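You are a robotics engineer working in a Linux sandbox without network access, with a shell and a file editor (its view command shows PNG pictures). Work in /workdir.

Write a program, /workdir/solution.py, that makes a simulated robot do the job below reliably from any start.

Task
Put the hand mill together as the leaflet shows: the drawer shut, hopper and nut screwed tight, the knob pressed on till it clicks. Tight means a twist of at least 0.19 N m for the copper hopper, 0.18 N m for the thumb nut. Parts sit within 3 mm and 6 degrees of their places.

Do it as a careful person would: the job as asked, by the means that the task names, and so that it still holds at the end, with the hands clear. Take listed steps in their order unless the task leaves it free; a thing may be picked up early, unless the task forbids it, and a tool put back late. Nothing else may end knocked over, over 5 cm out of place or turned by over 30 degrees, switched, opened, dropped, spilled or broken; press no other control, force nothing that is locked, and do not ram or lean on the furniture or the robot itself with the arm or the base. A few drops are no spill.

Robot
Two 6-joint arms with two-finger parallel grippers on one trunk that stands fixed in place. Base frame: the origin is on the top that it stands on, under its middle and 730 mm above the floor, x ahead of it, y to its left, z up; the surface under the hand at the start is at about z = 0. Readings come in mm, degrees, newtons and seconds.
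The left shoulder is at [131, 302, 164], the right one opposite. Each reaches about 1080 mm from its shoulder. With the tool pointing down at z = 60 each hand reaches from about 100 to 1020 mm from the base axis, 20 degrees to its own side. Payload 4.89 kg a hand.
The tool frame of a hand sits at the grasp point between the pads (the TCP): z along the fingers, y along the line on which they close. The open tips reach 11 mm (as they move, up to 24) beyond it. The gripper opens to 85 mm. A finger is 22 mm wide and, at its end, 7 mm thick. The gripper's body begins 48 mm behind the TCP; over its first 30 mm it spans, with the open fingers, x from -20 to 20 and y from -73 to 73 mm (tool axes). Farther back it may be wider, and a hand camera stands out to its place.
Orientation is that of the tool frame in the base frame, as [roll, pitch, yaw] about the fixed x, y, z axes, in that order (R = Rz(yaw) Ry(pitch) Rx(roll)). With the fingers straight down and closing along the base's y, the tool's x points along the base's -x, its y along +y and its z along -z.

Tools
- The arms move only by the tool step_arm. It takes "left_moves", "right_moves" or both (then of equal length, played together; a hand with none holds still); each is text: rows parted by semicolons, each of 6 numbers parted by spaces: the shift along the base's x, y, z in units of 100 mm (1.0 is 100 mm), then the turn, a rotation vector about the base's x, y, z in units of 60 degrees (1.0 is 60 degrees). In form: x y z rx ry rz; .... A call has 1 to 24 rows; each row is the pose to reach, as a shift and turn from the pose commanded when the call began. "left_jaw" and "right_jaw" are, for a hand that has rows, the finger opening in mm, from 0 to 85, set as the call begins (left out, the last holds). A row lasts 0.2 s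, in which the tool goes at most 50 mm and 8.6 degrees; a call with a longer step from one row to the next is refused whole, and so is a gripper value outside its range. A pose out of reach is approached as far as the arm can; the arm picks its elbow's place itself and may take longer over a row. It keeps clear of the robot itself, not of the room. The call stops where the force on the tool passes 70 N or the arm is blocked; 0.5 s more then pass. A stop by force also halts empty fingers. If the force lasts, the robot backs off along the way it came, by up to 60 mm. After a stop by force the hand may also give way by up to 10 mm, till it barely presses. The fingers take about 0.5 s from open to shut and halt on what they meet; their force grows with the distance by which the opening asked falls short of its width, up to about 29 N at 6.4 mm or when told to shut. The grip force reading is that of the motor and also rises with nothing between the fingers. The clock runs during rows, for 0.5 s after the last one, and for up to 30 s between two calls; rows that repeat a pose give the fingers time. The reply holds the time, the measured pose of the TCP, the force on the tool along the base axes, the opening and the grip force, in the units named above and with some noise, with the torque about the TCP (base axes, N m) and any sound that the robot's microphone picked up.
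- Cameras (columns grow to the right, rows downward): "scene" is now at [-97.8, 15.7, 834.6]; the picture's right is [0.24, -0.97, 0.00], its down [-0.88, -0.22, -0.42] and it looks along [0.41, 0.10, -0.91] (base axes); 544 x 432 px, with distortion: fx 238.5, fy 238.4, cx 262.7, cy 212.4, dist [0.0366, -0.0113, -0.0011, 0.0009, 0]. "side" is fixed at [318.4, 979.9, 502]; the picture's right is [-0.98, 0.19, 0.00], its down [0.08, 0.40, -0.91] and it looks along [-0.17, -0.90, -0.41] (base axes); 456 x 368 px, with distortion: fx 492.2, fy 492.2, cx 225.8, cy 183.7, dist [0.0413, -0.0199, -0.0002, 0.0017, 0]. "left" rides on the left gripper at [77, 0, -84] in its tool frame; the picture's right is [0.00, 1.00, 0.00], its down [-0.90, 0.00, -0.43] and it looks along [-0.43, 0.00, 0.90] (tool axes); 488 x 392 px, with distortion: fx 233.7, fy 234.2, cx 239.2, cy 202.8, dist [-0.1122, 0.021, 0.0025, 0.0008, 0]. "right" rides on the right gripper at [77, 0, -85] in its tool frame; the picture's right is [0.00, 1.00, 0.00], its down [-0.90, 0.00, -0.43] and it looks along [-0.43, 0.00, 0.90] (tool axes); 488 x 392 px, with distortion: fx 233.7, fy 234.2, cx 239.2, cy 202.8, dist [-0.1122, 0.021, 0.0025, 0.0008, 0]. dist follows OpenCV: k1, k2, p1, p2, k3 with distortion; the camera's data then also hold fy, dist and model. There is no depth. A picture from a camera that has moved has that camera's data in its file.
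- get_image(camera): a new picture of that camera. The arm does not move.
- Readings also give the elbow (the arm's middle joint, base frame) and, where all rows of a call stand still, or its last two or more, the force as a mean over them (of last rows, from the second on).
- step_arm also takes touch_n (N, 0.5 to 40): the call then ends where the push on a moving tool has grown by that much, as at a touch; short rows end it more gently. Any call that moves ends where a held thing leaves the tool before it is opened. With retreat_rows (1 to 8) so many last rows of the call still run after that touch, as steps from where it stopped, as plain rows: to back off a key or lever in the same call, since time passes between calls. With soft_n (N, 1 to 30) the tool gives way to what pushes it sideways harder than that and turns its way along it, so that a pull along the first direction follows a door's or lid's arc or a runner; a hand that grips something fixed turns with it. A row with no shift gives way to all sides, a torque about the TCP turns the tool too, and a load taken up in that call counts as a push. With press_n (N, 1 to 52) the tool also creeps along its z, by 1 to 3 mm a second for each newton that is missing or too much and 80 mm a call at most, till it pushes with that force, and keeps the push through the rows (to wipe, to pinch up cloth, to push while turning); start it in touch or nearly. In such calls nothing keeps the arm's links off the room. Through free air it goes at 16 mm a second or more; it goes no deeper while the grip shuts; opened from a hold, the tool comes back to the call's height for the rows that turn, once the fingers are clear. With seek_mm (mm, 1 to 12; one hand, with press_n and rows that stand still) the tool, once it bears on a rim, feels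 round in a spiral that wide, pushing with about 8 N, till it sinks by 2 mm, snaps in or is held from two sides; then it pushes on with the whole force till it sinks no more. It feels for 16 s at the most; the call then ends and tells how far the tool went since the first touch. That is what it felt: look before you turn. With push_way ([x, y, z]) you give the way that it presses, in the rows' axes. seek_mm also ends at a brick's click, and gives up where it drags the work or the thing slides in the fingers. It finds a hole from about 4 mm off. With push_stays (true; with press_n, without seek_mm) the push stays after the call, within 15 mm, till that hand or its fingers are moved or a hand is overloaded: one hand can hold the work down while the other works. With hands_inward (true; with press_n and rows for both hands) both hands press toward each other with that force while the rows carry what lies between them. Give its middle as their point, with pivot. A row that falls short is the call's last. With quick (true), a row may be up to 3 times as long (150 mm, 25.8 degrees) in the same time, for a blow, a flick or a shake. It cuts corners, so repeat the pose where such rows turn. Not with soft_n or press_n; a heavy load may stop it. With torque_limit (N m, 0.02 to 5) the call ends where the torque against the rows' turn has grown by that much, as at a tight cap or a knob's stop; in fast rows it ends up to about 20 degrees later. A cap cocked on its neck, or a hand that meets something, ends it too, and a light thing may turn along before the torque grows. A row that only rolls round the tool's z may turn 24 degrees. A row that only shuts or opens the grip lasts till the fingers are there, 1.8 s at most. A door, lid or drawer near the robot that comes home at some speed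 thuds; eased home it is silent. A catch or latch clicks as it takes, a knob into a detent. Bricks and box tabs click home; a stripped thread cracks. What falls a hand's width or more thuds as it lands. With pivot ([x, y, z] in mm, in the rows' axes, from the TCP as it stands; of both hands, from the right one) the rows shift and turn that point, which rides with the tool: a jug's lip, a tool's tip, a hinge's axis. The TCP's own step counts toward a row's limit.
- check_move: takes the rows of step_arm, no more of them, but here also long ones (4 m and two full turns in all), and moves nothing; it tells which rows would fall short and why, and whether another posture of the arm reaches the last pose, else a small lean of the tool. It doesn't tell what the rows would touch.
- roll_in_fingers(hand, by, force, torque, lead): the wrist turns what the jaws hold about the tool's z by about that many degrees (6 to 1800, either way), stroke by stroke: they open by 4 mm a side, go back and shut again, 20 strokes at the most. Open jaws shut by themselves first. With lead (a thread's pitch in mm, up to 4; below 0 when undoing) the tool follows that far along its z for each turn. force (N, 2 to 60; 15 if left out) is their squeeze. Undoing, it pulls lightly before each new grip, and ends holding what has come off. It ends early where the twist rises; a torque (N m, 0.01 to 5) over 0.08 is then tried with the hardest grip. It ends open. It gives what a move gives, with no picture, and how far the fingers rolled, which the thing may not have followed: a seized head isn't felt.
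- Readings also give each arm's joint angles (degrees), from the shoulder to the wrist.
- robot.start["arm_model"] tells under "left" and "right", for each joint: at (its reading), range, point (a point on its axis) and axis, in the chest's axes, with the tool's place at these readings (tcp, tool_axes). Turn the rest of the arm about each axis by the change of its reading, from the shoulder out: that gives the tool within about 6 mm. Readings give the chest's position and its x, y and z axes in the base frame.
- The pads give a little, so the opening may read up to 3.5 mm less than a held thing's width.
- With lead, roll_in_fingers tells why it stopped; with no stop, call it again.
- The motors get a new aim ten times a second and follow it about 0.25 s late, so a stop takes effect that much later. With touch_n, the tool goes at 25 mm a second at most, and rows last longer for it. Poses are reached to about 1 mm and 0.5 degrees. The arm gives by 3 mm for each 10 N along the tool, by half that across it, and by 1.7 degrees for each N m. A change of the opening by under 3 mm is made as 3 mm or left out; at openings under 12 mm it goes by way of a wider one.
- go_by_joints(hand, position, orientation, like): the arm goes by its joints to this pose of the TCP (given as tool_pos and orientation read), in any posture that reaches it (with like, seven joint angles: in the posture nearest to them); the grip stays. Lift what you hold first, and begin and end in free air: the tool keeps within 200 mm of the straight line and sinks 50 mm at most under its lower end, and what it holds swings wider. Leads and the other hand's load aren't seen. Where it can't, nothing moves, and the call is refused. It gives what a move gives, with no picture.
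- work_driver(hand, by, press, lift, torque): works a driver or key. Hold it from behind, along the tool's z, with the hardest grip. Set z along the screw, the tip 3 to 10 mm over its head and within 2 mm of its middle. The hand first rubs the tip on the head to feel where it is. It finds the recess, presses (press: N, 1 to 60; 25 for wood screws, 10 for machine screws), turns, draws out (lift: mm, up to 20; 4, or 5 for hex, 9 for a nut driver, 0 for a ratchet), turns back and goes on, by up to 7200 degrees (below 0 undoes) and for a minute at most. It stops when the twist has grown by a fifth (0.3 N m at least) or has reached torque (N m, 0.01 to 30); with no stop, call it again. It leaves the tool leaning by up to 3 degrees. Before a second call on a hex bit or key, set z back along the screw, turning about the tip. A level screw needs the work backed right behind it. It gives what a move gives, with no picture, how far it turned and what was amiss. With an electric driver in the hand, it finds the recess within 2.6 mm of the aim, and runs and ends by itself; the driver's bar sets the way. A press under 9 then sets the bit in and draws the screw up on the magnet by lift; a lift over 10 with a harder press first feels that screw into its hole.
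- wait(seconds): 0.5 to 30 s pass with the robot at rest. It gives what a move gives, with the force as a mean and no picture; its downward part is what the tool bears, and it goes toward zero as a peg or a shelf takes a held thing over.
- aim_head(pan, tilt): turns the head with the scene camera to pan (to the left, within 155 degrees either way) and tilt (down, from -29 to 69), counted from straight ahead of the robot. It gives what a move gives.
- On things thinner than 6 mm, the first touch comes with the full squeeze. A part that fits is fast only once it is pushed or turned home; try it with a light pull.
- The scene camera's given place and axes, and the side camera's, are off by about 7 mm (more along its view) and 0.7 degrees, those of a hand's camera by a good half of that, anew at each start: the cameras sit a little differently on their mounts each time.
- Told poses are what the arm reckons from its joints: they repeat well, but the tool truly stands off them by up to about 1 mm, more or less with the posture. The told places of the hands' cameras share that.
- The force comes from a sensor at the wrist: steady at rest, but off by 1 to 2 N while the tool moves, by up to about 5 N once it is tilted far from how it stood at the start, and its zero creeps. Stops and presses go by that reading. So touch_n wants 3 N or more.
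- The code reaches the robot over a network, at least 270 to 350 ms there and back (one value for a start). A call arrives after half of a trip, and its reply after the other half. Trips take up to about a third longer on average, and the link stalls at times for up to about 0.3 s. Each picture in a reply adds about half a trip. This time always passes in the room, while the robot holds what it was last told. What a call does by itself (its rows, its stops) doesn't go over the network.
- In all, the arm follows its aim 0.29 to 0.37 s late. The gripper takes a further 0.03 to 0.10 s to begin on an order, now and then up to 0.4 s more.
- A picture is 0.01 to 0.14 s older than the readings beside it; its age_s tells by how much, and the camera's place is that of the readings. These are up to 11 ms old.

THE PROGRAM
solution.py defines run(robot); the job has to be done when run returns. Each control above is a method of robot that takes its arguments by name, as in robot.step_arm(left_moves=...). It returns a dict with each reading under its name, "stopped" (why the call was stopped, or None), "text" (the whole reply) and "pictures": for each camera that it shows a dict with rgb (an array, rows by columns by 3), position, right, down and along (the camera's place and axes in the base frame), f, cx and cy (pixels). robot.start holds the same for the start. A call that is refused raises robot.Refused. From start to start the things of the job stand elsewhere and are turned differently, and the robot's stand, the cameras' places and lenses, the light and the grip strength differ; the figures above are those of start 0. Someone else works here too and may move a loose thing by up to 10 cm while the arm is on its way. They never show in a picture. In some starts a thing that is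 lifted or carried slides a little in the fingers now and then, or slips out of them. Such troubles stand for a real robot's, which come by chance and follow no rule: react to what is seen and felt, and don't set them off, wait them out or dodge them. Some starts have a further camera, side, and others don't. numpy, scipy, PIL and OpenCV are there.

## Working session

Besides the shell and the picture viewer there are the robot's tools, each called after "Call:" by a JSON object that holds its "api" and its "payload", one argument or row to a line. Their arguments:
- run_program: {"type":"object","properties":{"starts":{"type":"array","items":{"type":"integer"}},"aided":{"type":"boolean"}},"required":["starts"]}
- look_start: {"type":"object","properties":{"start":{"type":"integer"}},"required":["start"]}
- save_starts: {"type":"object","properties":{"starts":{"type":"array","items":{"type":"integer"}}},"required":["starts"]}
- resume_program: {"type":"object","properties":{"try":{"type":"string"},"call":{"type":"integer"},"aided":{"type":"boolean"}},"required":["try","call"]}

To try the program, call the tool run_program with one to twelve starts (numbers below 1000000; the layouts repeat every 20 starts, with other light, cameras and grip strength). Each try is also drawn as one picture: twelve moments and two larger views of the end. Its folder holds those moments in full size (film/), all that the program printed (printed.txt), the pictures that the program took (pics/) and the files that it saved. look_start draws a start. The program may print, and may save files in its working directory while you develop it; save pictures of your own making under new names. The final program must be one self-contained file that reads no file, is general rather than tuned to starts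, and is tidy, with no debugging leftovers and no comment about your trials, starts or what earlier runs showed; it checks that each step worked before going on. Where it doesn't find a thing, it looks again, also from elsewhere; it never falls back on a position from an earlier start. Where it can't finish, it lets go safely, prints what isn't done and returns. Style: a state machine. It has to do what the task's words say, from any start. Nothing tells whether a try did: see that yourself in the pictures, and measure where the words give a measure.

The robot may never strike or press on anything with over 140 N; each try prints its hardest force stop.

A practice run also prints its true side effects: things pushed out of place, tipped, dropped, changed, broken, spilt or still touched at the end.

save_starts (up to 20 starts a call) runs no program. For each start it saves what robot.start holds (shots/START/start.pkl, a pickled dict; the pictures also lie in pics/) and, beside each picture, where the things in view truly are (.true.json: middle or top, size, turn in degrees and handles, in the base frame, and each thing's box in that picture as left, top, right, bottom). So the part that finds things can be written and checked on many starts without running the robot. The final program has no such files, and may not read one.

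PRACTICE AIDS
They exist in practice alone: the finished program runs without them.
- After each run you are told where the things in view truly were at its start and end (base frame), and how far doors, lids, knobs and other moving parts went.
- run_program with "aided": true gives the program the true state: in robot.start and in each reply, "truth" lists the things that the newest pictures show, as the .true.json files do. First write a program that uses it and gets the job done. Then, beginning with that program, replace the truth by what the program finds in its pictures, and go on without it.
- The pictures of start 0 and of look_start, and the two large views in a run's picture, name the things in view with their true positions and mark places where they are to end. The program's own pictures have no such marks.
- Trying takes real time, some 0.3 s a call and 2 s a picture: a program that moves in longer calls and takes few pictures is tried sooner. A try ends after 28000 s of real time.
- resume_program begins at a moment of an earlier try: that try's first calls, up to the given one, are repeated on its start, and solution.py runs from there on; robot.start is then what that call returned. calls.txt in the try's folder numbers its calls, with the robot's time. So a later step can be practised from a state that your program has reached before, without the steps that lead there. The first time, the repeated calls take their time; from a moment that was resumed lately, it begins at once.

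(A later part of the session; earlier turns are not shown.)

```bash
cd /workdir; cat dev/stress2.py; cat dev/spy.py; cat dev/build.py; ls runs | tail -30
```

```text
# ---- practice harness: lays parts down in odd ways on purpose, to try the recovery ----
def _reset(job): job.tries=job.hitches=job.planner.whim=job.rig.leeway=0
def _stress_set_in(s,arm,favourite=None):
    rig,b,part=s.rig,s.bench,arm.load.part; job=JOB; rng=job.rng
    if not job.todo:
        print('RECOVERED',part.name); s.set_aside(arm,s.planner.any_goals(arm)); job.steps.pop(0); _reset(job); job.taking=None; job.plans.pop(0)
        if not job.plans: raise SystemExit
        job.todo=list(job.plans[0][1]); raise Hitch('next part')
    how=job.todo.pop(0); _reset(job); gap=np.mean([carry(inverse(b.pose('board')),place_of(T))[1] for m,T in rig.things.values() if m is EASEL])
    for k in range(600):
        if how=='gap': place=(rng.uniform(205,230),gap,60+k/3); lean_=rng.uniform(-40,0); yaw=0
        else: place=(rng.uniform(160,185),rng.uniform(-330,330),40+k/5); lean_=rng.uniform(-60,-40); yaw=rng.uniform(-50,50)
        T=pointing(carry(b.pose('board'),place),yaw,lean_); q=arm.linkage.posture(T)
        if q is not None and rig.arm_room(arm,q)[0]>0 and rig.gets_to(arm,T): break
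    load,arm.load=arm.load,None; rig.last_seen[part]=place_of(arm.pose); arm.stay(4,jaw=50); print('DROPPED',part.name,how,_r(place_of(arm.pose))); job.force=2
    raise Hitch(f'dropped the {part.name}')
_next=Planner.next_move
def _stress_next(s,part,favourite=None):
    job=JOB
    if job.force: job.force-=1; print('FORCED none'); return None
    if job.todo and not isinstance(job.todo[0],str):
        up=turn(job.todo[0])[2,:3]; now=s.bench.pose(part.name)[2,:3]
        if (abs(up[2]-now[2])<.2 if part.round else angle_between(up,now)<15):
            print('LAID',part.name,job.todo.pop(0)); _reset(job); s.bench.doubt(part); job.taking=None; raise Hitch('laid')
        t=s.shift_aside(part,(job.todo[0],-job.todo[0]) if part.round else (job.todo[0],))
        if t is None: print('CANNOT LAY'); job.todo=[]
        else: return t
    return _next(s,part,favourite)
def run(robot):
    global SPY,JOB
    SPY=Spy(robot); Planner.next_move=_stress_next; install(); Hands.set_in=_stress_set_in; Job.see_in_mill=lambda *a: False
    wrap(Planner,'nudging',lambda r,s,p: print('    nudge',r and (r.arm.name,_r(r.choice),_r(place_of(r.stroke[1])),_lean(r.stroke[0]))))
    job=JOB=Job(SPY); job.rng=rng=np.random.default_rng(int(abs(robot.start['left_tool_pos'][0]*1000+robot.start['right_tool_pos'][1]*77+robot.start['pictures']['left']['rgb'].sum()%9973)))
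    big=[('lid',[Y*90,Y*180]),('drawer',[X*-90,[Y*90,Y*180][rng.integers(2)]])]
    job.plans=[('crank',[Y*-90,[Y*187.7,X*90,X*-90][rng.integers(3)]]),big[rng.integers(2)],(str(rng.choice(['nut','knob','collar'])),[str(rng.choice(['gap','foot']))])]
    job.steps=[(State.SURVEY,None)]+[(State.CHECK,n) for n,_ in job.plans]; job.todo=list(job.plans[0][1]); job.force=0; job.PATIENCE=16
    try: job.run()
    except SystemExit: pass
    except Exception: print(_tb.format_exc())
    print(f'END #{SPY.n} t {SPY.t:.0f} cpu {_tm.process_time():.0f}')
# ---- development wrapper (not part of the final program) ----
import pickle as _pk, time as _tm, traceback as _tb, os as _os
NAMES={'drawer':'spice drawer','spindle':'cone spindle','ring':'grinding ring','hopper':'copper hopper','lid':'hopper lid','collar':'setting collar','crank':'mill crank','nut':'thumb nut','knob':'crank knob','brush':'mill brush','stand':'hand mill stand'}
_G=globals()
_print=print
def print(*a):
    if str(a[0]).startswith('Hitch in the'):
        with open('log.txt','a') as f: _print(_tb.format_exc(),file=f)
    with open('log.txt','a') as f: _print(*a,file=f)
    if str(a[0]).startswith(('Hitch','Not done','Traceback','END','The ')): _print(str(a[0])[:130])
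class Spy:
    def __init__(s,robot):
        s.robot,s.Refused,s.start=robot,robot.Refused,robot.start; s.n=0; s.t=0; s.truth={}; s.views=0; s.saved=set(); s.take(robot.start); s.dir=_os.getcwd()
    def take(s,o):
        s.t=o.get('time_s',s.t)
        for t in o.get('truth') or []: s.truth[t['name']]=dict(t,n=s.n)
    def __getattr__(s,name):
        f=getattr(s.robot,name)
        def g(**k):
            s.n+=1; o=f(**k); s.take(o)
            if name=='check_move':
                if 'short' in o['text']: print(f"      #{s.n} check_move {o['text'][:200]}")
                return o
            extra=[l for l in o['text'].splitlines() if l.startswith('heard') or 'left the tool' in l or 'reach' in l]
            if name=='roll_in_fingers' or 'seek_mm' in k: extra=[l for l in o['text'].splitlines() if not l.startswith(('left_','right_','time','chest','head'))]
            for h in ('left','right'):
                if k.get(h+'_jaw')==0: extra.append('gap %s grip %s'%(o[h+'_finger_gap'],o[h+'_grip_force']))
            if o['stopped'] or extra:
                h=k.get('hand') or ('left' if 'left_moves' in k else 'right')
                print(f"      #{s.n} {name} {h} {({a:b for a,b in k.items() if 'moves' not in a and a!='hand'})} at {o[h+'_tool_pos']} F {o[h+'_force']}: {str(o['stopped'])[:70]} | {' / '.join(extra)[:300]}")
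            return o
        return g
SPY=None
def _r(v,d=1): return np.round(np.array(v,float),d).tolist()
def terr(name,T,model=None):
    t=SPY and SPY.truth.get(NAMES.get(name))
    if not t: return ''
    model=model or (STAND if name=='stand' else PARTS[name].model)
    s=f" err {_r(carry(T,model.middle)-t['centre'])} tilt {angle_between(T[:3,2],Z):.0f}/{t.get('tilt',0)}"
    if name in('stand','drawer','crank'): s+=f" yaw {wrapped(bearing(T[:3,0])-t['yaw']):.1f}"
    return s+(f" (old {SPY.n-t['n']})" if SPY.n!=t['n'] else '')
class _P(_pk.Pickler):
    def persistent_id(s,o):
        if o is SPY: return ('r',)
        if isinstance(o,Part): return ('p',o.name)
        if isinstance(o,State): return ('s',o.name)
        if isinstance(o,View):
            if o.key not in SPY.saved and o.key[0]==SPY.dir:
                SPY.saved.add(o.key); _P(open(f'view_{o.key[1]}.pkl','wb')).dump((o.picture,o.arm,o.screens))
            return ('v',o.key)
        if isinstance(o,Model) and hasattr(o,'gapw'): return ('h',o.gapw)
        if isinstance(o,(type,Model)):
            for k,v in _G.items():
                if v is o: return ('g',k)
class _U(_pk.Unpickler):
    def persistent_load(s,p):
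        if p[0]=='r': return SPY
        if p[0]=='p': return PARTS[p[1]]
        if p[0]=='s': return State[p[1]]
        if p[0]=='h': return gripper(p[1])
        if p[0]=='g': return _G[p[1]]
        if p[1] not in _VIEWS:
            picture,arm,screens=_U(open(f'{p[1][0]}/view_{p[1][1]}.pkl','rb')).load()
            v=_VIEWS[p[1]]=View(picture,screens[0 if arm=='left' else 2][1],None,screens); v.key,v.arm,v.picture=p[1],arm,picture
        return _VIEWS[p[1]]
_VIEWS={}
def load_state(path):
    job=_U(open(path,'rb')).load()
    for a,f in zip(job.rig.arms,Rig(SPY).arms): a.linkage=f.linkage
    job.rig.things.update({k:v for k,v in Rig(SPY).things.items() if 'foot' in k})
    job.rig.__dict__.setdefault('leeway',0); job.rig.__dict__.setdefault('last_seen',{}); job.__dict__.setdefault('hitches',0)
    for v in _VIEWS.values(): v.mount=job.rig.arms[v.arm=='right'].mount
    return job
def load_view(job,folder,n):
    v=_U(open('/dev/null','rb')).persistent_load(('v',(folder,n))); v.mount=job.rig.arms[v.arm=='right'].mount; return v
_gripper=gripper
def gripper(gap):
    m=_gripper(gap); m.gapw=gap; return m
def wrap(cls,name,after=None,before=None):
    f=getattr(cls,name)
    def g(s,*a,**k):
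        if before: before(s,*a,**k)
        r=f(s,*a,**k)
        if after: after(r,s,*a,**k)
        return r
    setattr(cls,name,g)
def _looked(v,arm):
    p=arm.rig.reply['pictures'][arm.name]; v.picture={k:p[k] for k in p}; v.arm=arm.name; v.key=(SPY.dir,SPY.n); _P(open('/dev/null','wb')).dump(v)
_judged=judged; LAST=[]
def judged(model,T,views,*a,**k):
    r=_judged(model,T,views,*a,**k); LAST.append(r.score); return r
def sc():
    s=' sc '+' '.join('%.2f'%v for v in LAST[-3:]); LAST.clear(); return s
def _lean(T): return round(angle_between(T[:3,2],-Z)*(1 if T[2,0]>0 else -1))
def install():
    wrap(Arm,'look',_looked)
    wrap(Bench,'note',lambda r,s,part,T,views=(),seated=False: print(f"    #{SPY.n} note {part.name} {_r(carry(T,part.model.middle))}{' seated off %.1f'%s.off_seat(part)[0] if seated else ''}{terr(part.name,T) if views else ''}{sc() if views else ''}"))
    wrap(Bench,'refit',lambda r,s,part,v: print(f"    #{SPY.n} refit {part.name} {r}{terr(part.name,s.pose(part.name)) if r else ''}{sc()}"))
    wrap(Bench,'refit_load',lambda r,s,arm,v: print(f"    #{SPY.n} load {arm.load.part.name} moved {_r(apart(arm.load.hold,s._h,arm.load.part.model.middle))}{terr(arm.load.part.name,arm.pose@arm.load.hold)}{sc()}"),lambda s,arm,v: setattr(s,'_h',arm.load.hold))
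    wrap(Bench,'refit_load',None,lambda s,arm,v: _P(open(f'load_{SPY.n}.pkl','wb')).dump((arm.load,arm.pose,arm.gap,SPY.truth.get(NAMES[arm.load.part.name]))))
    wrap(Bench,'refit_mill',lambda r,s,arm,v: print(f"    #{SPY.n} mill {arm.name} {r} {_r(place_of(s.pose('stand'))[:2])} {bearing(s.pose('stand')[:3,0]):.1f}{terr('stand',s.pose('stand'))}{sc()}"))
    wrap(Bench,'calibrate',lambda r,s,arm,v: print(f"    #{SPY.n} calib {arm.name} {_r(place_of(arm.mount))} {_r(turn_vector(arm.mount))}{terr('stand',s.pose('stand'))}{sc()}"))
    wrap(Bench,'find_board_and_stand',lambda r,s: print(f"    #{SPY.n} board {_r(place_of(s.pose('board')))}{terr('stand',s.pose('stand'))}",_r(LAST,2)))
    wrap(Bench,'find_leaflets',lambda r,s,v: print(f"    leaflets",[k for k in s.rig.things if 'leaf' in k],_r(LAST[-6:],2)))
    wrap(Bench,'sight_in_mill',lambda r,s,part,v: r or print(f"    #{SPY.n} NOT in mill {part.name}{sc()}"))
    wrap(Search,'find',lambda r,s,parts: print('    search',{p.name:round(float(x.score),2) for p,x in r.items()}))
    wrap(Planner,'next_move',lambda r,s,*a: print('    plan',r and (r.load.part.name,r.arm.name,'lean',_lean(r.pose),'open',r.opening,'aside' if r.aside else '')))
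    wrap(Hands,'bring',lambda r,s,arm,g: print('    bring spin',r.spin,'lean',_lean(arm.pose),'gap',arm.gap))
    wrap(Hands,'feel',lambda r,s,*a,**k: print(f'    #{SPY.n} feel short {r:.1f}'))
    wrap(Hands,'take',lambda r,s,t: print(f'    #{SPY.n} take {r} gap {t.arm.gap}'))
    for st in State:
        if st not in (State.END,):
            def before(s,st=st):
                if st is State.CHOOSE: _P(open(f'state_{SPY.n}.pkl','wb')).dump(s)
                else: print(f"[{st.name} {s.steps[0][1] if s.steps else ''}] #{SPY.n} t {SPY.t:.0f} cpu {_tm.process_time():.0f}")
                if STOP(s): raise SystemExit
            wrap(Job,st.name.lower(),None,before)
RESUME=None
STOP=lambda job: False
def run(robot):
    global SPY
    SPY=Spy(robot); install()
    if RESUME:
        job=load_state(RESUME); job.rig.readings.update(robot.start); SPY.n=int(RESUME.split('_')[-1][:-4]); job.tries=0
    else: job=Job(SPY)
    try: job.run()
    except SystemExit: pass
    except Exception: print(_tb.format_exc()); _P(open(f'state_crash.pkl','wb')).dump(job)
    print(f'END #{SPY.n} t {SPY.t:.0f} cpu {_tm.process_time():.0f}')
# build.py [extra files]: src/*.py (+ extras) -> solution.py
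import glob,sys
parts=[open(f).read().strip('\n') for f in sorted(glob.glob('/workdir/src/*.py'))+sys.argv[1:]]
open('/workdir/solution.py','w').write('\n\n\n'.join(parts)+'\n')
048_start60
048_start61
048_start62
048_start66
048_start67
048_start68
048_start72
049_start55
049_start60
050_start53
050_start54
050_start57
050_start60
050_start61
050_start62
050_start66
050_start67
050_start68
050_start72
050_start75
050_start85
051_start3
051_start7
051_start9
052_start11
052_start12
052_start3
052_start6
052_start7
052_start9
```

```bash
cd /workdir; python3 - <<'E'
s=open('dev/stress2.py').read()
s=s.replace("""job.plans=[('crank',[Y*-90,[Y*187.7,X*90,X*-90][rng.integers(3)]]),big[rng.integers(2)],(str(rng.choice(['nut','knob','collar'])),[str(rng.choice(['gap','foot']))])]""","""job.plans=[big[1],big[0],(str(rng.choice(['nut','knob','collar'])),['foot'])]""")
open('dev/stress2.py','w').write(s)
E
EXTRA=dev/stress2.py ./go; awk 'length>120{print FILENAME": "FNR}' src/*.py
```

```text
(no output)
```

Call:
{"api": "run_program", "payload": {
  "starts": [3,6,9,12],
  "aided": true
}}

```text
start 3: the program ran to its end; ended at 1027 s after 379 calls; force stops 0; side effects: none; picture: runs/053_start3/film.png
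truly, at the start (base frame, mm): hand mill stand middle [300.0, 100.0, 50.0], turned -90.0 degrees; spice drawer middle [252.0, 250.0, 30.0], turned -90.0 degrees; cone spindle middle [212.0, 405.0, 67.0], turned -31.0 degrees; grinding ring middle [370.0, 394.0, 24.0], turned 69.0 degrees; hopper lid middle [417.0, -46.0, 21.0], turned 152.0 degrees; setting collar middle [163.0, -27.0, 13.0], turned 21.0 degrees; mill crank middle [295.0, -73.0, 23.0], turned -90.0 degrees; mill brush middle [240.0, -168.0, 51.0], turned -90.0 degrees; copper hopper middle [380.0, 250.0, 42.0], turned -90.0 degrees; thumb nut middle [384.0, -129.0, 21.0], turned -158.0 degrees; crank knob middle [280.0, -222.0, 16.0], turned 131.0 degrees; hand mill leaflet middle [575.0, -127.0, 133.0], turned -92.0 degrees; lunch jar leaflet middle [577.0, 320.0, 133.0], turned -90.0 degrees
truly, at the end (base frame, mm): hand mill stand middle [300.0, 100.0, 50.0], turned -90.0 degrees; spice drawer middle [289.0, 252.0, 30.0], turned 59.0 degrees; cone spindle middle [212.0, 405.0, 67.0], turned -31.0 degrees; grinding ring middle [370.0, 394.0, 24.0], turned 69.0 degrees; hopper lid middle [220.0, -98.0, 21.0], turned 39.0 degrees; setting collar middle [163.0, -27.0, 13.0], turned 21.0 degrees; mill crank middle [295.0, -73.0, 23.0], turned -90.0 degrees; mill brush middle [240.0, -168.0, 51.0], turned -90.0 degrees; copper hopper middle [380.0, 250.0, 42.0], turned -90.0 degrees; thumb nut middle [280.0, 363.0, 25.0], turned 150.0 degrees; crank knob middle [280.0, -222.0, 16.0], turned 131.0 degrees; lunch jar leaflet middle [577.0, 320.0, 133.0], turned -90.0 degrees; hand mill leaflet middle [575.0, -127.0, 133.0], turned -92.0 degrees
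Hitch: next part
Hitch: laid
Hitch: next part
Hitch: dropped the nut
Hitch: no hand can take the nut
Hitch: no hand gets to the nut
Hitch: no hand gets to the nut
Not done: put the nut in
END #379 t 1027 cpu 141

start 6: the program ran to its end; ended at 936 s after 383 calls; force stops 0; side effects: none; picture: runs/053_start6/film.png
truly, at the start (base frame, mm): hand mill stand middle [350.0, 50.0, 50.0], turned -90.0 degrees; spice drawer middle [302.0, 200.0, 30.0], turned -90.0 degrees; cone spindle middle [435.0, 353.0, 67.0], turned 124.0 degrees; grinding ring middle [297.0, 303.0, 24.0], turned -161.0 degrees; hopper lid middle [458.0, -123.0, 21.0], turned -114.0 degrees; setting collar middle [366.0, -252.0, 17.0], turned -35.0 degrees; mill crank middle [345.0, -123.0, 23.0], turned -90.0 degrees; mill brush middle [290.0, -218.0, 51.0], turned -90.0 degrees; copper hopper middle [423.0, 266.0, 42.0], turned -130.0 degrees; thumb nut middle [518.0, -222.0, 9.0], turned -129.0 degrees; crank knob middle [206.0, -58.0, 16.0], turned 91.0 degrees; hand mill leaflet middle [627.0, -170.0, 133.0], turned -90.0 degrees; lunch jar leaflet middle [627.0, 270.0, 133.0], turned -90.0 degrees; blue board middle [350.0, 50.0, 6.0], turned -90.0 degrees
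truly, at the end (base frame, mm): hand mill stand middle [350.0, 50.0, 50.0], turned -90.0 degrees; spice drawer middle [270.0, -129.0, 30.0], turned -150.0 degrees; cone spindle middle [435.0, 353.0, 67.0], turned 124.0 degrees; grinding ring middle [297.0, 303.0, 24.0], turned -161.0 degrees; hopper lid middle [431.0, -150.0, 21.0], turned -67.0 degrees; setting collar middle [392.0, -209.0, 26.0], turned -157.0 degrees; mill crank middle [375.0, -167.0, 23.0], turned -90.0 degrees; mill brush middle [290.0, -218.0, 51.0], turned -90.0 degrees; copper hopper middle [423.0, 266.0, 42.0], turned -129.0 degrees; thumb nut middle [518.0, -222.0, 9.0], turned -129.0 degrees; crank knob middle [206.0, -58.0, 16.0], turned 91.0 degrees; hand mill leaflet middle [628.0, -170.0, 133.0], turned -90.0 degrees; blue board middle [350.0, 50.0, 6.0], turned -90.0 degrees; lunch jar leaflet middle [627.0, 270.0, 133.0], turned -90.0 degrees
Hitch: laid
Hitch: laid
Hitch: next part
Hitch: laid
Hitch: laid
Hitch: next part
Hitch: the collar slipped out of the fingers
Hitch: dropped the collar
Hitch: no hand can take the collar
END #383 t 936 cpu 121

start 9: the program ran to its end; ended at 590 s after 240 calls; force stops 0; side effects: none; picture: runs/053_start9/film.png
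truly, at the start (base frame, mm): hand mill stand middle [300.0, 50.0, 50.0], turned -90.0 degrees; spice drawer middle [252.0, 200.0, 30.0], turned -90.0 degrees; cone spindle middle [238.0, 336.0, 67.0], turned -23.0 degrees; grinding ring middle [385.0, 334.0, 24.0], turned 123.0 degrees; hopper lid middle [359.0, -137.0, 21.0], turned -24.0 degrees; setting collar middle [187.0, -239.0, 17.0], turned -16.0 degrees; mill crank middle [295.0, -123.0, 23.0], turned -90.0 degrees; mill brush middle [240.0, -218.0, 51.0], turned -90.0 degrees; copper hopper middle [380.0, 200.0, 42.0], turned -90.0 degrees; thumb nut middle [272.0, -259.0, 21.0], turned 142.0 degrees; crank knob middle [173.0, -61.0, 28.0], turned -4.0 degrees; lunch jar leaflet middle [577.0, 270.0, 133.0], turned -90.0 degrees; hand mill leaflet middle [557.0, -235.0, 133.0], turned -92.0 degrees; blue board middle [300.0, 50.0, 6.0], turned -90.0 degrees
truly, at the end (base frame, mm): hand mill stand middle [300.0, 50.0, 50.0], turned -90.0 degrees; spice drawer middle [259.0, 230.0, 30.0], turned 60.0 degrees; cone spindle middle [238.0, 336.0, 67.0], turned -23.0 degrees; grinding ring middle [385.0, 334.0, 24.0], turned 123.0 degrees; hopper lid middle [379.0, -209.0, 21.0], turned 4.0 degrees; setting collar middle [319.0, 291.0, 17.0], turned -125.0 degrees; mill crank middle [295.0, -123.0, 23.0], turned -90.0 degrees; mill brush middle [240.0, -218.0, 51.0], turned -90.0 degrees; copper hopper middle [380.0, 200.0, 42.0], turned -90.0 degrees; thumb nut middle [272.0, -259.0, 21.0], turned 142.0 degrees; crank knob middle [173.0, -61.0, 28.0], turned -4.0 degrees; lunch jar leaflet middle [578.0, 270.0, 133.0], turned -90.0 degrees; blue board middle [300.0, 50.0, 6.0], turned -90.0 degrees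; hand mill leaflet middle [557.0, -235.0, 133.0], turned -92.0 degrees
Hitch: next part
Hitch: laid
Hitch: the lid slipped out of the fingers
Hitch: next part
Hitch: dropped the collar
Hitch: no hand can take the collar
END #240 t 590 cpu 62

start 12: the program ran to its end; ended at 3798 s after 1310 calls; force stops 0; side effects: none; picture: runs/053_start12/film.png
truly, at the start (base frame, mm): hand mill stand middle [295.0, -25.0, 50.0], turned -90.0 degrees; spice drawer middle [247.0, 125.0, 30.0], turned -90.0 degrees; cone spindle middle [403.0, 253.0, 67.0], turned -126.0 degrees; grinding ring middle [254.0, 232.0, 24.0], turned -109.0 degrees; hopper lid middle [370.0, -174.0, 21.0], turned -90.0 degrees; setting collar middle [200.0, -150.0, 17.0], turned 116.0 degrees; mill crank middle [290.0, -198.0, 23.0], turned -90.0 degrees; mill brush middle [236.0, -293.0, 51.0], turned -90.0 degrees; copper hopper middle [417.0, 120.0, 42.0], turned 69.0 degrees; thumb nut middle [172.0, -89.0, 21.0], turned -55.0 degrees; crank knob middle [411.0, -263.0, 28.0], turned 35.0 degrees; lunch jar leaflet middle [577.0, 220.0, 133.0], turned -90.0 degrees; hand mill leaflet middle [565.0, -234.0, 133.0], turned -92.0 degrees; blue board middle [295.0, -25.0, 6.0], turned -90.0 degrees
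truly, at the end (base frame, mm): hand mill stand middle [295.0, -25.0, 50.0], turned -90.0 degrees; spice drawer middle [215.0, 137.0, 30.0], turned -60.0 degrees; cone spindle middle [403.0, 253.0, 67.0], turned -126.0 degrees; grinding ring middle [254.0, 232.0, 24.0], turned -109.0 degrees; hopper lid middle [215.0, -224.0, 21.0], turned -34.0 degrees; setting collar middle [471.0, -148.0, 14.0], turned 88.0 degrees; mill crank middle [290.0, -198.0, 23.0], turned -90.0 degrees; mill brush middle [236.0, -293.0, 51.0], turned -90.0 degrees; copper hopper middle [417.0, 120.0, 42.0], turned 69.0 degrees; thumb nut middle [172.0, -89.0, 21.0], turned -55.0 degrees; crank knob middle [411.0, -263.0, 28.0], turned 35.0 degrees; hand mill leaflet middle [569.0, -235.0, 133.0], turned -93.0 degrees; lunch jar leaflet middle [577.0, 220.0, 133.0], turned -90.0 degrees
Hitch: laid
Hitch: next part
Hitch: laid
Hitch: laid
Hitch: next part
Hitch: dropped the collar
Hitch: no hand can take the collar
Hitch: not to be seen: collar
Hitch: not to be seen: collar
Hitch: not to be seen: collar
Hitch: not to be seen: collar
Not done: put the collar in
END #1310 t 3798 cpu 587
```

```bash
cd /workdir; grep -n "DROPPED" runs/053_start3/log.txt runs/053_start12/log.txt runs/053_start6/log.txt runs/053_start9/log.txt; awk '/DROPPED/{p=1} p' runs/053_start3/log.txt | cut -c1-200 | head -90
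```

```text
runs/053_start3/log.txt:77:DROPPED nut foot [463.3, -19.6, 78.0]
runs/053_start12/log.txt:138:DROPPED collar foot [457.2, -159.3, 85.2]
runs/053_start6/log.txt:169:DROPPED collar foot [517.4, -189.2, 82.7]
runs/053_start9/log.txt:92:DROPPED collar foot [459.7, 289.2, 76.7]
DROPPED nut foot [463.3, -19.6, 78.0]
Hitch: dropped the nut
[RECOVER nut] #148 t 370 cpu 52
[FIND nut] #148 t 370 cpu 52
    search {'nut': 0.5}
    #154 note nut [447.0, -20.3, 8.2] err [0.0, 1.7, -0.8] tilt 180/180 sc 0.30 0.53 0.52
    #161 note nut [447.1, -20.8, 8.2] err [0.1, 1.2, -0.8] tilt 180/180 sc 0.29 0.64 0.63
[TAKE nut] #161 t 406 cpu 54
FORCED none
    plan None
    #168 note nut [447.4, -20.4, 8.2] err [0.4, 1.6, -0.8] tilt 180/180 sc 0.27 0.60 0.59
Hitch: no hand can take the nut
[RECOVER nut] #168 t 426 cpu 56
[TAKE nut] #168 t 426 cpu 56
FORCED none
    plan None
    #175 note nut [447.3, -20.5, 8.2] err [0.3, 1.5, -0.8] tilt 180/180 sc 0.28 0.62 0.61
[NUDGE nut] #175 t 448 cpu 57
    nudge ('right', [0.0, 60.0, 0.0], [447.3, -47.4, 31.9], 0)
      #176 step_arm right {'right_jaw': 0.0} at [447.6, -47.2, 113.2] F [-0.3, -0.5, 0.4]: None | gap 0.0 grip 25.8
    #181 feel short 0.1
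[FIND nut] #183 t 471 cpu 58
    search {'nut': 0.55}
    #189 note nut [446.7, 37.3, 8.2] err [-0.3, 1.3, -0.8] tilt 180/180 sc 0.32 0.57 0.56
    #196 note nut [446.7, 36.3, 8.2] err [-0.3, 0.3, -0.8] tilt 180/180 sc 0.28 0.67 0.65
[TAKE nut] #196 t 506 cpu 60
    plan None
    #203 note nut [446.7, 36.5, 8.2] err [-0.3, 0.5, -0.8] tilt 180/180 sc 0.27 0.65 0.61
[NUDGE nut] #203 t 532 cpu 66
    nudge None
Hitch: no hand gets to the nut
[RECOVER nut] #203 t 532 cpu 66
[TAKE nut] #203 t 532 cpu 66
    plan None
    #210 note nut [446.8, 35.9, 8.2] err [-0.2, -0.1, -0.8] tilt 180/180 sc 0.26 0.64 0.63
[NUDGE nut] #210 t 556 cpu 71
    nudge None
Hitch: no hand gets to the nut
[RECOVER nut] #210 t 556 cpu 71
[FIND nut] #210 t 556 cpu 71
    search {'drawer': 0.63, 'crank': 0.54, 'hopper': 0.65, 'brush': 0.5, 'lid': 0.85, 'ring': 0.65, 'knob': 0.43, 'collar': 0.47, 'nut': 0.53, 'spindle': 0.56}
    #224 note drawer [238.9, 282.8, 29.4] err [-0.1, -0.2, -0.6] tilt 0/0 yaw -0.1 sc 0.25 0.54 0.55
    #231 note drawer [238.8, 282.9, 29.4] err [-0.2, -0.1, -0.6] tilt 0/0 yaw 0.2 sc 0.41 0.75 0.75
    #231 note crank [294.8, -72.9, 22.5] err [-0.2, 0.1, -0.5] tilt 0/0 yaw 0.1 sc 
    #238 note crank [295.5, -71.9, 22.5] err [0.5, 1.1, -0.5] tilt 0/0 yaw 0.1 sc 0.27 0.61 0.60
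    #238 note hopper [380.6, 249.6, 41.7] err [0.6, -0.4, -0.3] tilt 0/0 sc 
    #245 note hopper [380.2, 249.8, 41.7] err [0.2, -0.2, -0.3] tilt 0/0 sc 0.10 0.64 0.63
    #245 note brush [221.2, -240.1, 33.6] err [-18.8, -72.1, -17.4] tilt 52/0 sc 
    #253 note lid [220.2, -97.6, 20.8] err [0.2, 0.4, -0.2] tilt 0/0 sc 0.10 0.09 0.01
    #260 note lid [219.9, -96.9, 20.8] err [-0.1, 1.1, -0.2] tilt 0/0 sc 0.31 0.83 0.82
    #260 note ring [370.7, 394.3, 23.7] err [0.7, 0.3, -0.3] tilt 0/0 sc 
    #267 note ring [370.1, 394.1, 23.7] err [0.1, 0.1, -0.3] tilt 0/0 sc 0.37 0.76 0.74
    #267 note knob [279.8, -221.5, 15.6] err [-0.2, 0.5, -0.4] tilt 0/0 sc 
    #274 note knob [280.6, -221.3, 15.6] err [0.6, 0.7, -0.4] tilt 0/0 sc 0.27 0.70 0.70
    #274 note collar [162.4, -26.8, 13.3] err [-0.6, 0.2, 0.3] tilt 37/35 sc 
    #281 note collar [162.7, -25.6, 13.4] err [-0.3, 1.4, 0.4] tilt 37/35 sc 0.66 0.66 0.67
    #281 note nut [446.4, 36.3, 8.2] err [-0.6, 0.3, -0.8] tilt 180/180 sc 
    #288 note nut [446.6, 36.3, 8.2] err [-0.4, 0.3, -0.8] tilt 180/180 sc 0.27 0.64 0.61
    #288 note spindle [212.2, 404.4, 67.0] err [0.2, -0.6, 0.0] tilt 0/0 sc 
    #295 note spindle [212.1, 404.8, 67.0] err [0.1, -0.2, 0.0] tilt 0/0 sc 0.14 0.52 0.52
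    search {'brush': 0.69}
    #313 note brush [240.4, -167.5, 49.4] err [0.4, 0.5, -1.6] tilt 0/0 sc 0.05 0.69 0.69
    #320 note brush [240.3, -166.8, 49.4] err [0.3, 1.2, -1.6] tilt 0/0 sc 0.63 0.64 0.63
[TAKE nut] #320 t 903 cpu 131
    plan ('nut', 'left', 'lean', -30, 'open', 48, 'aside')
    #323 refit nut True err [-0.3, 0.3, -0.8] tilt 180/180 sc 0.67
      #329 step_arm left {'left_jaw': 0.0} at [435.0, 35.6, 28.9] F [-1.6, 1.5, 2.0]: None | gap 25.1 grip 32.7
    #330 take True gap 25.1
[SET nut] #330 t 929 cpu 132
    #335 load nut moved [0.4, 0.2] err [0.3, -0.2, 1.7] tilt 90/95 sc 0.37 0.30 0.42
    bring spin None lean 60 gap 25.1
      #337 step_arm left {'touch_n': 4} at [289.5, 380.1, 38.0] F [0.0, 4.4, 1.0]: stopped in row 5 (left hand): the force on the tool changed by as much | 
    #337 feel short 1.8
    #337 note nut [279.2, 362.6, 26.7]
[TAKE nut] #339 t 947 cpu 132
    plan ('nut', 'right', 'lean', -30, 'open', 48, 'aside')
    #348 note nut [278.7, 364.5, 24.8] err [-1.3, 1.5, -0.2] tilt 90/90 sc 0.49 0.60 0.61
[TAKE nut] #348 t 977 cpu 135
    plan ('nut', 'left', 'lean', -31, 'open', 48, '')
    #356 note nut [279.6, 363.2, 24.8] err [-0.4, 0.2, -0.2] tilt 90/90 sc 0.51 0.69 0.67
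[TAKE nut] #356 t 1002 cpu 137
    plan ('nut', 'left', 'lean', -31, 'open', 48, '')
    #358 refit nut True err [-0.4, 0.2, -0.2] tilt 90/90 sc 0.67
      #359 check_move left hand would fall short: row 1 (row 1: the arm would meet the robot's body; short by 16.0 mm and 0.0 degrees; another posture of the arm reaches the last pose)
    #359 take False gap 48.3
[TAKE nut] #359 t 1006 cpu 138
    plan ('nut', 'left', 'lean', -40, 'open', 48, '')
    #361 refit nut True err [-0.4, 0.3, -0.2] tilt 90/90 sc 0.55
      #362 check_move left hand would fall short: row 1, 2 (row 1: the arm would meet the robot's body; short by 15.0 mm and 0.0 degrees; another posture of the arm reaches the last pose)
    #362 take False gap 48.3
```

```bash
cd /workdir; awk '/DROPPED/{p=1} p' runs/053_start12/log.txt | cut -c1-200 | head -90
```

```text
DROPPED collar foot [457.2, -159.3, 85.2]
Hitch: dropped the collar
[RECOVER collar] #245 t 584 cpu 85
[FIND collar] #245 t 584 cpu 85
    search {'collar': 0.38}
    #252 note collar [471.7, -148.2, 16.1] err [0.7, 0.8, 0.1] tilt 55/57 sc 0.51 0.28 0.01
    #259 note collar [471.2, -148.6, 16.6] err [0.2, 0.4, 0.6] tilt 59/57 sc 0.55 0.54 0.55
[TAKE collar] #259 t 622 cpu 88
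FORCED none
    plan None
    #267 note collar [471.3, -148.4, 16.7] err [0.3, 0.6, 0.7] tilt 57/57 sc 0.57 0.58 0.57
Hitch: no hand can take the collar
[RECOVER collar] #267 t 645 cpu 89
[TAKE collar] #267 t 645 cpu 89
FORCED none
    plan None
    #274 note collar [471.2, -148.7, 16.7] err [0.2, 0.3, 0.7] tilt 58/57 sc 0.56 0.56 0.56
[NUDGE collar] #274 t 666 cpu 90
    nudge ('right', [-30.0, 0.0, 0.0], [467.1, -149.0, 52.6], -20)
      #275 step_arm right {'right_jaw': 0.0} at [454.0, -144.5, 123.6] F [-0.4, 0.1, -0.2]: None | gap 0.0 grip 18.1
      #276 step_arm right {'right_jaw': 0.0} at [444.0, -149.3, 131.1] F [-1.1, -0.2, -0.3]: None | gap 0.0 grip 18.9
    #281 feel short 0.9
[FIND collar] #283 t 691 cpu 91
    search {'collar': 0.33}
    #289 note collar [472.5, -148.1, 16.1] err [0.5, 0.9, 0.1] tilt 52/55 sc 0.10 0.00 0.05
    #296 note collar [471.9, -148.3, 15.9] err [-0.1, 0.7, -0.1] tilt 56/55 sc 0.59 0.59 0.59
[TAKE collar] #296 t 726 cpu 94
    plan None
    #304 note collar [472.2, -148.4, 16.2] err [0.2, 0.6, 0.2] tilt 55/55 sc 0.61 0.27 0.60
[NUDGE collar] #304 t 767 cpu 115
    nudge ('right', [-30.0, 0.0, 0.0], [463.2, -149.2, 49.0], -35)
      #305 step_arm right {'right_jaw': 0.0} at [450.7, -140.5, 109.4] F [-0.6, -0.4, -0.3]: None | gap 0.0 grip 18.6
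      #306 step_arm right {'right_jaw': 0.0} at [423.0, -148.6, 118.0] F [-1.8, -0.3, -0.2]: None | gap 0.0 grip 18.7
    #311 feel short 0.7
[FIND collar] #313 t 793 cpu 116
    search {'collar': 0.26}
    #319 note collar [473.3, -148.4, 15.6] err [1.3, 0.6, -0.4] tilt 51/53 sc 0.09 0.07 0.06
    #326 note collar [472.7, -148.5, 16.3] err [0.7, 0.5, 0.3] tilt 54/53 sc 0.59 0.59 0.59
[TAKE collar] #326 t 827 cpu 119
    plan None
    #334 note collar [472.6, -148.7, 16.0] err [0.6, 0.3, 0.0] tilt 53/53 sc 0.59 0.60 0.59
[NUDGE collar] #334 t 866 cpu 137
    nudge ('left', [-31.2, -18.0, 0.0], [461.5, -147.9, 48.7], -35)
      #336 step_arm left {'left_jaw': 0.0} at [437.1, -161.5, 124.9] F [-0.5, 0.1, 0.0]: None | gap 0.0 grip 16.5
    #341 feel short 0.4
[FIND collar] #342 t 891 cpu 138
    search {'collar': 0.31}
    #349 note collar [473.0, -148.5, 16.0] err [1.0, 0.5, -0.0] tilt 53/53 sc 0.10 0.05 0.05
    #357 note collar [472.7, -148.5, 15.9] err [0.7, 0.5, -0.1] tilt 53/53 sc 0.60 0.60 0.59
[TAKE collar] #357 t 933 cpu 141
    plan None
    #365 note collar [472.6, -148.6, 15.7] err [0.6, 0.4, -0.3] tilt 54/53 sc 0.59 0.59 0.59
[NUDGE collar] #365 t 972 cpu 158
    nudge ('right', [-31.2, -18.0, 0.0], [461.2, -148.0, 48.2], -35)
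      #366 step_arm right {'right_jaw': 0.0} at [437.4, -162.3, 125.0] F [-1.5, 0.6, -0.6]: None | gap 0.0 grip 18.8
    #371 feel short 0.4
[FIND collar] #372 t 991 cpu 159
    search {'collar': 0.31}
    #379 note collar [473.0, -148.4, 16.0] err [1.0, 0.6, -0.0] tilt 53/53 sc 0.10 0.04 0.08
    #387 note collar [472.7, -148.9, 16.1] err [0.7, 0.1, 0.1] tilt 54/53 sc 0.56 0.56 0.56
[TAKE collar] #387 t 1031 cpu 162
    plan None
    #395 note collar [472.6, -148.6, 16.4] err [0.6, 0.4, 0.4] tilt 54/53 sc 0.58 0.58 0.58
[NUDGE collar] #395 t 1071 cpu 181
    nudge ('right', [-30.0, -52.0, 0.0], [465.8, -150.3, 51.9], -20)
      #396 step_arm right {'right_jaw': 0.0} at [457.3, -164.6, 131.7] F [-0.2, 0.3, -0.5]: None | gap 0.0 grip 18.8
    #401 feel short -0.0
[FIND collar] #403 t 1092 cpu 181
    search {'collar': 0.33}
    #410 note collar [473.0, -148.9, 16.5] err [1.0, 0.1, 0.5] tilt 53/53 sc 0.10 0.08 0.06
    #418 note collar [472.7, -148.7, 16.2] err [0.7, 0.3, 0.2] tilt 54/53 sc 0.61 0.61 0.61
[TAKE collar] #418 t 1133 cpu 184
    plan None
    #425 note collar [472.6, -148.4, 16.2] err [0.6, 0.6, 0.2] tilt 54/53 sc 0.57 0.26 0.58
[NUDGE collar] #425 t 1173 cpu 204
    nudge ('right', [-30.0, 52.0, 0.0], [462.9, -141.3, 48.8], 35)
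      #426 step_arm right {'right_jaw': 0.0} at [449.3, -117.0, 125.4] F [-2.3, -1.0, 0.4]: None | gap 0.0 grip 18.4
    #430 feel short -0.8
[FIND collar] #432 t 1194 cpu 205
    search {'collar': 0.28}
    #439 note collar [473.2, -148.6, 16.0] err [1.2, 0.4, 0.0] tilt 51/53 sc 0.10 0.08 0.05
    #447 note collar [472.6, -148.6, 16.0] err [0.6, 0.4, -0.0] tilt 54/53 sc 0.59 0.59 0.59
[TAKE collar] #447 t 1235 cpu 208
    plan None
    #455 note collar [472.9, -148.7, 15.8] err [0.9, 0.3, -0.2] tilt 53/53 sc 0.59 0.28 0.59
[NUDGE collar] #455 t 1279 cpu 230
    nudge ('left', [-31.2, -18.0, 0.0], [457.9, -149.9, 44.2], 50)
      #457 step_arm left {'left_jaw': 0.0} at [502.7, -65.5, 184.2] F [-0.4, 0.0, -0.2]: None | gap 0.0 grip 16.3
      #458 step_arm left {'left_jaw': 0.0} at [423.7, -168.6, 113.3] F [-0.9, -0.6, 0.0]: None | gap 0.0 grip 16.2
    #463 feel short 0.7
```

```bash
cd /workdir; awk '/#463 feel/{p=1} p' runs/053_start12/log.txt | cut -c1-180 | grep -v "right_jaw\|left_jaw" | head -70; echo ......; awk '/DROPPED/{p=1} p' runs/053_start6/log.txt | cut -c1-180 | head -50; echo .....;  awk '/DROPPED/{p=1} p' runs/053_start9/log.txt | cut -c1-180 | head -50
```

```text
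    #463 feel short 0.7
[FIND collar] #465 t 1309 cpu 232
    search {'collar': 0.26}
    #473 note collar [473.3, -148.5, 15.9] err [1.3, 0.5, -0.1] tilt 51/53 sc 0.10 0.04 0.05
    #481 note collar [472.7, -148.5, 16.3] err [0.7, 0.5, 0.3] tilt 54/53 sc 0.59 0.59 0.59
[TAKE collar] #481 t 1353 cpu 235
    plan None
    #489 note collar [472.7, -148.7, 16.0] err [0.7, 0.3, 0.0] tilt 54/53 sc 0.57 0.57 0.57
[NUDGE collar] #489 t 1396 cpu 256
    nudge ('right', [-31.2, -18.0, 0.0], [461.4, -146.9, 48.7], 35)
    #497 feel short 0.1
[FIND collar] #498 t 1422 cpu 256
    search {'collar': 0.25}
    #504 note collar [473.2, -148.3, 15.8] err [1.2, 0.7, -0.2] tilt 50/53 sc 0.15 0.09 0.10
    #512 note collar [472.8, -148.6, 16.2] err [0.8, 0.4, 0.2] tilt 54/53 sc 0.60 0.60 0.59
[TAKE collar] #512 t 1459 cpu 260
    plan None
    #519 note collar [472.6, -148.5, 16.4] err [0.6, 0.5, 0.4] tilt 54/53 sc 0.25 0.01 0.58
[NUDGE collar] #519 t 1499 cpu 279
    nudge ('right', [-31.2, 18.0, 0.0], [461.3, -150.0, 49.1], 35)
    #525 feel short 0.3
[FIND collar] #527 t 1520 cpu 280
    search {'collar': 0.23}
    #534 note collar [472.9, -148.5, 14.5] err [0.9, 0.5, -0.5] tilt 45/48 sc 0.00 0.00 0.09
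    #542 note collar [472.2, -148.6, 15.5] err [0.2, 0.4, 0.5] tilt 49/48 sc 0.60 0.60 0.60
[TAKE collar] #542 t 1560 cpu 283
    plan None
    #549 note collar [472.4, -148.5, 15.5] err [0.4, 0.5, 0.5] tilt 49/48 sc 0.59 0.59 0.59
[NUDGE collar] #549 t 1598 cpu 301
    nudge ('left', [-31.2, -18.0, 0.0], [458.4, -150.9, 43.6], -50)
    #556 feel short 0.1
[FIND collar] #558 t 1625 cpu 303
    search {'collar': 0.24}
    #565 note collar [471.6, -146.7, 14.2] err [0.6, 1.3, 0.2] tilt 43/43 sc 0.09 0.05 0.08
    search {'collar': 0.25}
    #588 note collar [471.2, -147.4, 14.6] err [0.2, 0.6, 0.6] tilt 44/43 sc 0.01 0.01 0.01
    search {'collar': 0.25}
    #612 note collar [471.2, -147.3, 14.6] err [0.2, 0.7, 0.6] tilt 45/43 sc 0.01 0.01 0.01
    search {'collar': 0.25}
    #635 note collar [471.2, -147.3, 14.5] err [0.2, 0.7, 0.5] tilt 45/43 sc 0.06 0.02 0.02
    search {'collar': 0.25}
    #658 note collar [471.2, -147.3, 14.5] err [0.2, 0.7, 0.5] tilt 45/43 sc 0.03 0.03 0.02
    search {'collar': 0.23}
    #683 note collar [471.1, -147.2, 14.4] err [0.1, 0.8, 0.4] tilt 44/43 sc 0.03 0.01 0.02
    search {'collar': 0.23}
    #707 note collar [471.1, -147.2, 14.4] err [0.1, 0.8, 0.4] tilt 44/43 sc 0.03 0.01 0.02
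Hitch: not to be seen: collar
[RECOVER collar] #715 t 2065 cpu 353
[FIND collar] #715 t 2065 cpu 353
    search {'collar': 0.22}
    #722 note collar [471.4, -147.5, 14.1] err [0.4, 0.5, 0.1] tilt 42/43 sc 0.10 0.07 0.08
    search {'collar': 0.25}
    #744 note collar [471.5, -147.5, 14.5] err [0.5, 0.5, 0.5] tilt 43/43 sc 0.01 0.01 0.01
    search {'collar': 0.25}
    #768 note collar [471.3, -147.5, 14.6] err [0.3, 0.5, 0.6] tilt 44/43 sc 0.01 0.01 0.01
    search {'collar': 0.22}
    #791 note collar [471.2, -147.5, 14.6] err [0.2, 0.5, 0.6] tilt 44/43 sc 0.02 0.01 0.01
    search {'collar': 0.22}
    #815 note collar [471.2, -147.5, 14.6] err [0.2, 0.5, 0.6] tilt 44/43 sc 0.01 0.03 0.01
    search {'collar': 0.22}
    #838 note collar [471.2, -147.5, 14.6] err [0.2, 0.5, 0.6] tilt 44/43 sc 0.01 0.01 0.00
    search {'collar': 0.24}
    #858 note collar [471.2, -147.5, 14.9] err [0.2, 0.5, 0.9] tilt 45/43 sc 0.02 0.02 0.01
Hitch: not to be seen: collar
[RECOVER collar] #866 t 2496 cpu 411
[FIND collar] #866 t 2496 cpu 411
    search {'drawer': 0.72, 'crank': 0.61, 'hopper': 0.6, 'brush': 0.71, 'lid': 0.79, 'ring': 0.76, 'knob': 0.58, 'collar': 0.24, 'nut': 0.57, 'spindle': 0.56}
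    #881 note drawer [215.0, 137.0, 29.4] err [-0.0, -0.0, -0.6] tilt 0/0 yaw 0.2 sc 0.04 0.02 0.02
    #888 note drawer [214.9, 136.9, 29.4] err [-0.1, -0.1, -0.6] tilt 0/0 yaw 0.2 sc 0.42 0.75 0.74
    #888 note crank [290.1, -197.3, 22.5] err [0.1, 0.7, -0.5] tilt 0/0 yaw 0.3 sc 
......
DROPPED collar foot [517.4, -189.2, 82.7]
Hitch: dropped the collar
[RECOVER collar] #316 t 767 cpu 113
[FIND collar] #316 t 767 cpu 113
    search {'collar': 0.62}
    #323 note collar [503.2, -175.1, 4.9] err [-28.8, 15.9, -65.1] tilt 0/50 (old 8) sc 0.62 0.62
    #330 note collar [503.3, -175.2, 4.9] err [-28.7, 15.8, -65.1] tilt 0/50 (old 15) sc 0.64 0.64 0.63
[TAKE collar] #330 t 804 cpu 116
FORCED none
    plan None
    #337 note collar [503.5, -175.3, 4.9] err [-28.5, 15.7, -65.1] tilt 0/50 (old 22) sc 0.66 0.67 0.67
Hitch: no hand can take the collar
[RECOVER collar] #337 t 825 cpu 117
[TAKE collar] #337 t 825 cpu 117
FORCED none
    plan None
    #344 note collar [503.4, -175.0, 4.9] err [-28.6, 16.0, -65.1] tilt 0/50 (old 29) sc 0.68 0.67 0.67
[NUDGE collar] #344 t 846 cpu 118
    nudge ('right', [0.0, 60.0, 0.0], [503.4, -175.0, 31.5], 0)
      #345 step_arm right {'right_jaw': 0.0} at [503.0, -175.3, 113.0] F [0.5, 0.3, -0.1]: None | gap 0.0 grip 19.3
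      #350 step_arm right {'touch_n': 4} at [503.1, -174.7, 34.2] F [0.9, -0.3, 0.9]: stopped in row 9 (right hand): the force on the tool changed by as muc | 
    #350 feel short 2.7
[FIND collar] #352 t 869 cpu 119
    search {'collar': 0.67}
    #358 note collar [503.7, -116.0, 4.9] err [-0.3, 0.0, -0.1] tilt 0/180 (old 7) sc 0.67 0.67
    #365 note collar [504.0, -115.7, 4.9] err [0.0, 0.3, -0.1] tilt 0/180 (old 14) sc 0.73 0.73 0.74
[TAKE collar] #365 t 905 cpu 121
    plan ('collar', 'right', 'lean', 0, 'open', 53.8, '')
    #367 refit collar True err [0.1, 0.3, -0.1] tilt 0/180 (old 16) sc 0.78
      #373 step_arm right {'right_jaw': 0.0} at [504.1, -115.7, 24.7] F [0.3, 0.2, 0.0]: None | gap 31.3 grip 25.9
    #374 take True gap 31.3
[SET collar] #374 t 923 cpu 121
RECOVERED collar
    #380 load collar moved [0.2, 0.2] err [0.2, 0.5, -0.6] tilt 0/180 sc 0.10 0.07 0.76
    bring spin None lean 0 gap 31.3
      #381 step_arm right {'touch_n': 4} at [390.9, -208.5, 57.1] F [0.7, 0.3, -0.8]: stopped in row 7 (right hand): the force on the tool changed by as muc | 
    #381 note collar [390.7, -208.4, 37.3]
END #383 t 936 cpu 121
.....
DROPPED collar foot [459.7, 289.2, 76.7]
Hitch: dropped the collar
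[RECOVER collar] #170 t 415 cpu 54
[FIND collar] #170 t 415 cpu 54
    search {'collar': 0.55}
    #178 note collar [445.2, 344.0, 10.9] err [0.2, -0.0, -0.1] tilt 23/23 sc 0.65
    #185 note collar [445.2, 344.4, 11.2] err [0.2, 0.4, 0.2] tilt 22/23 sc 0.68 0.69 0.67
[TAKE collar] #185 t 456 cpu 56
FORCED none
    plan None
    #192 note collar [445.2, 344.2, 11.4] err [0.2, 0.2, 0.4] tilt 24/23 sc 0.72 0.72 0.72
Hitch: no hand can take the collar
[RECOVER collar] #192 t 478 cpu 57
[TAKE collar] #192 t 478 cpu 57
FORCED none
    plan None
    #199 note collar [445.3, 344.3, 10.9] err [0.3, 0.3, -0.1] tilt 23/23 sc 0.70 0.71 0.70
[NUDGE collar] #199 t 498 cpu 58
    nudge ('left', [-0.0, -60.0, 0.0], [445.3, 374.0, 34.7], 0)
      #200 step_arm left {'left_jaw': 0.0} at [445.0, 374.3, 117.3] F [0.2, 0.5, 0.7]: None | gap 0.0 grip 31.7
    #205 feel short -0.1
[FIND collar] #207 t 518 cpu 59
    search {'collar': 0.62}
    #214 note collar [446.7, 338.1, 4.9] err [-0.3, 0.1, -0.1] tilt 0/0 sc 0.63 0.62
    #221 note collar [447.1, 338.0, 4.9] err [0.1, -0.0, -0.1] tilt 0/0 sc 0.47 0.67 0.64
[TAKE collar] #221 t 557 cpu 61
    plan ('collar', 'left', 'lean', 0, 'open', 53.8, '')
    #223 refit collar True err [0.1, -0.0, -0.1] tilt 0/0 sc 0.72
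      #229 step_arm left {'left_jaw': 0.0} at [447.0, 338.4, 24.5] F [-0.6, 1.1, 0.2]: None | gap 32.0 grip 40.0
    #230 take True gap 32.0
[SET collar] #230 t 574 cpu 61
RECOVERED collar
    #236 load collar moved [0.2, 0.3] err [0.4, -0.2, 0.2] tilt 1/0 sc 0.09 0.09 0.78
    bring spin None lean 0 gap 32.0
      #238 step_arm left {'touch_n': 4} at [319.0, 290.7, 36.5] F [0.2, 1.2, 0.5]: stopped in row 6 (left hand): the force on the tool changed by as much | 
    #238 feel short 0.0
    #238 note collar [319.1, 290.7, 16.9]
END #240 t 590 cpu 62
```

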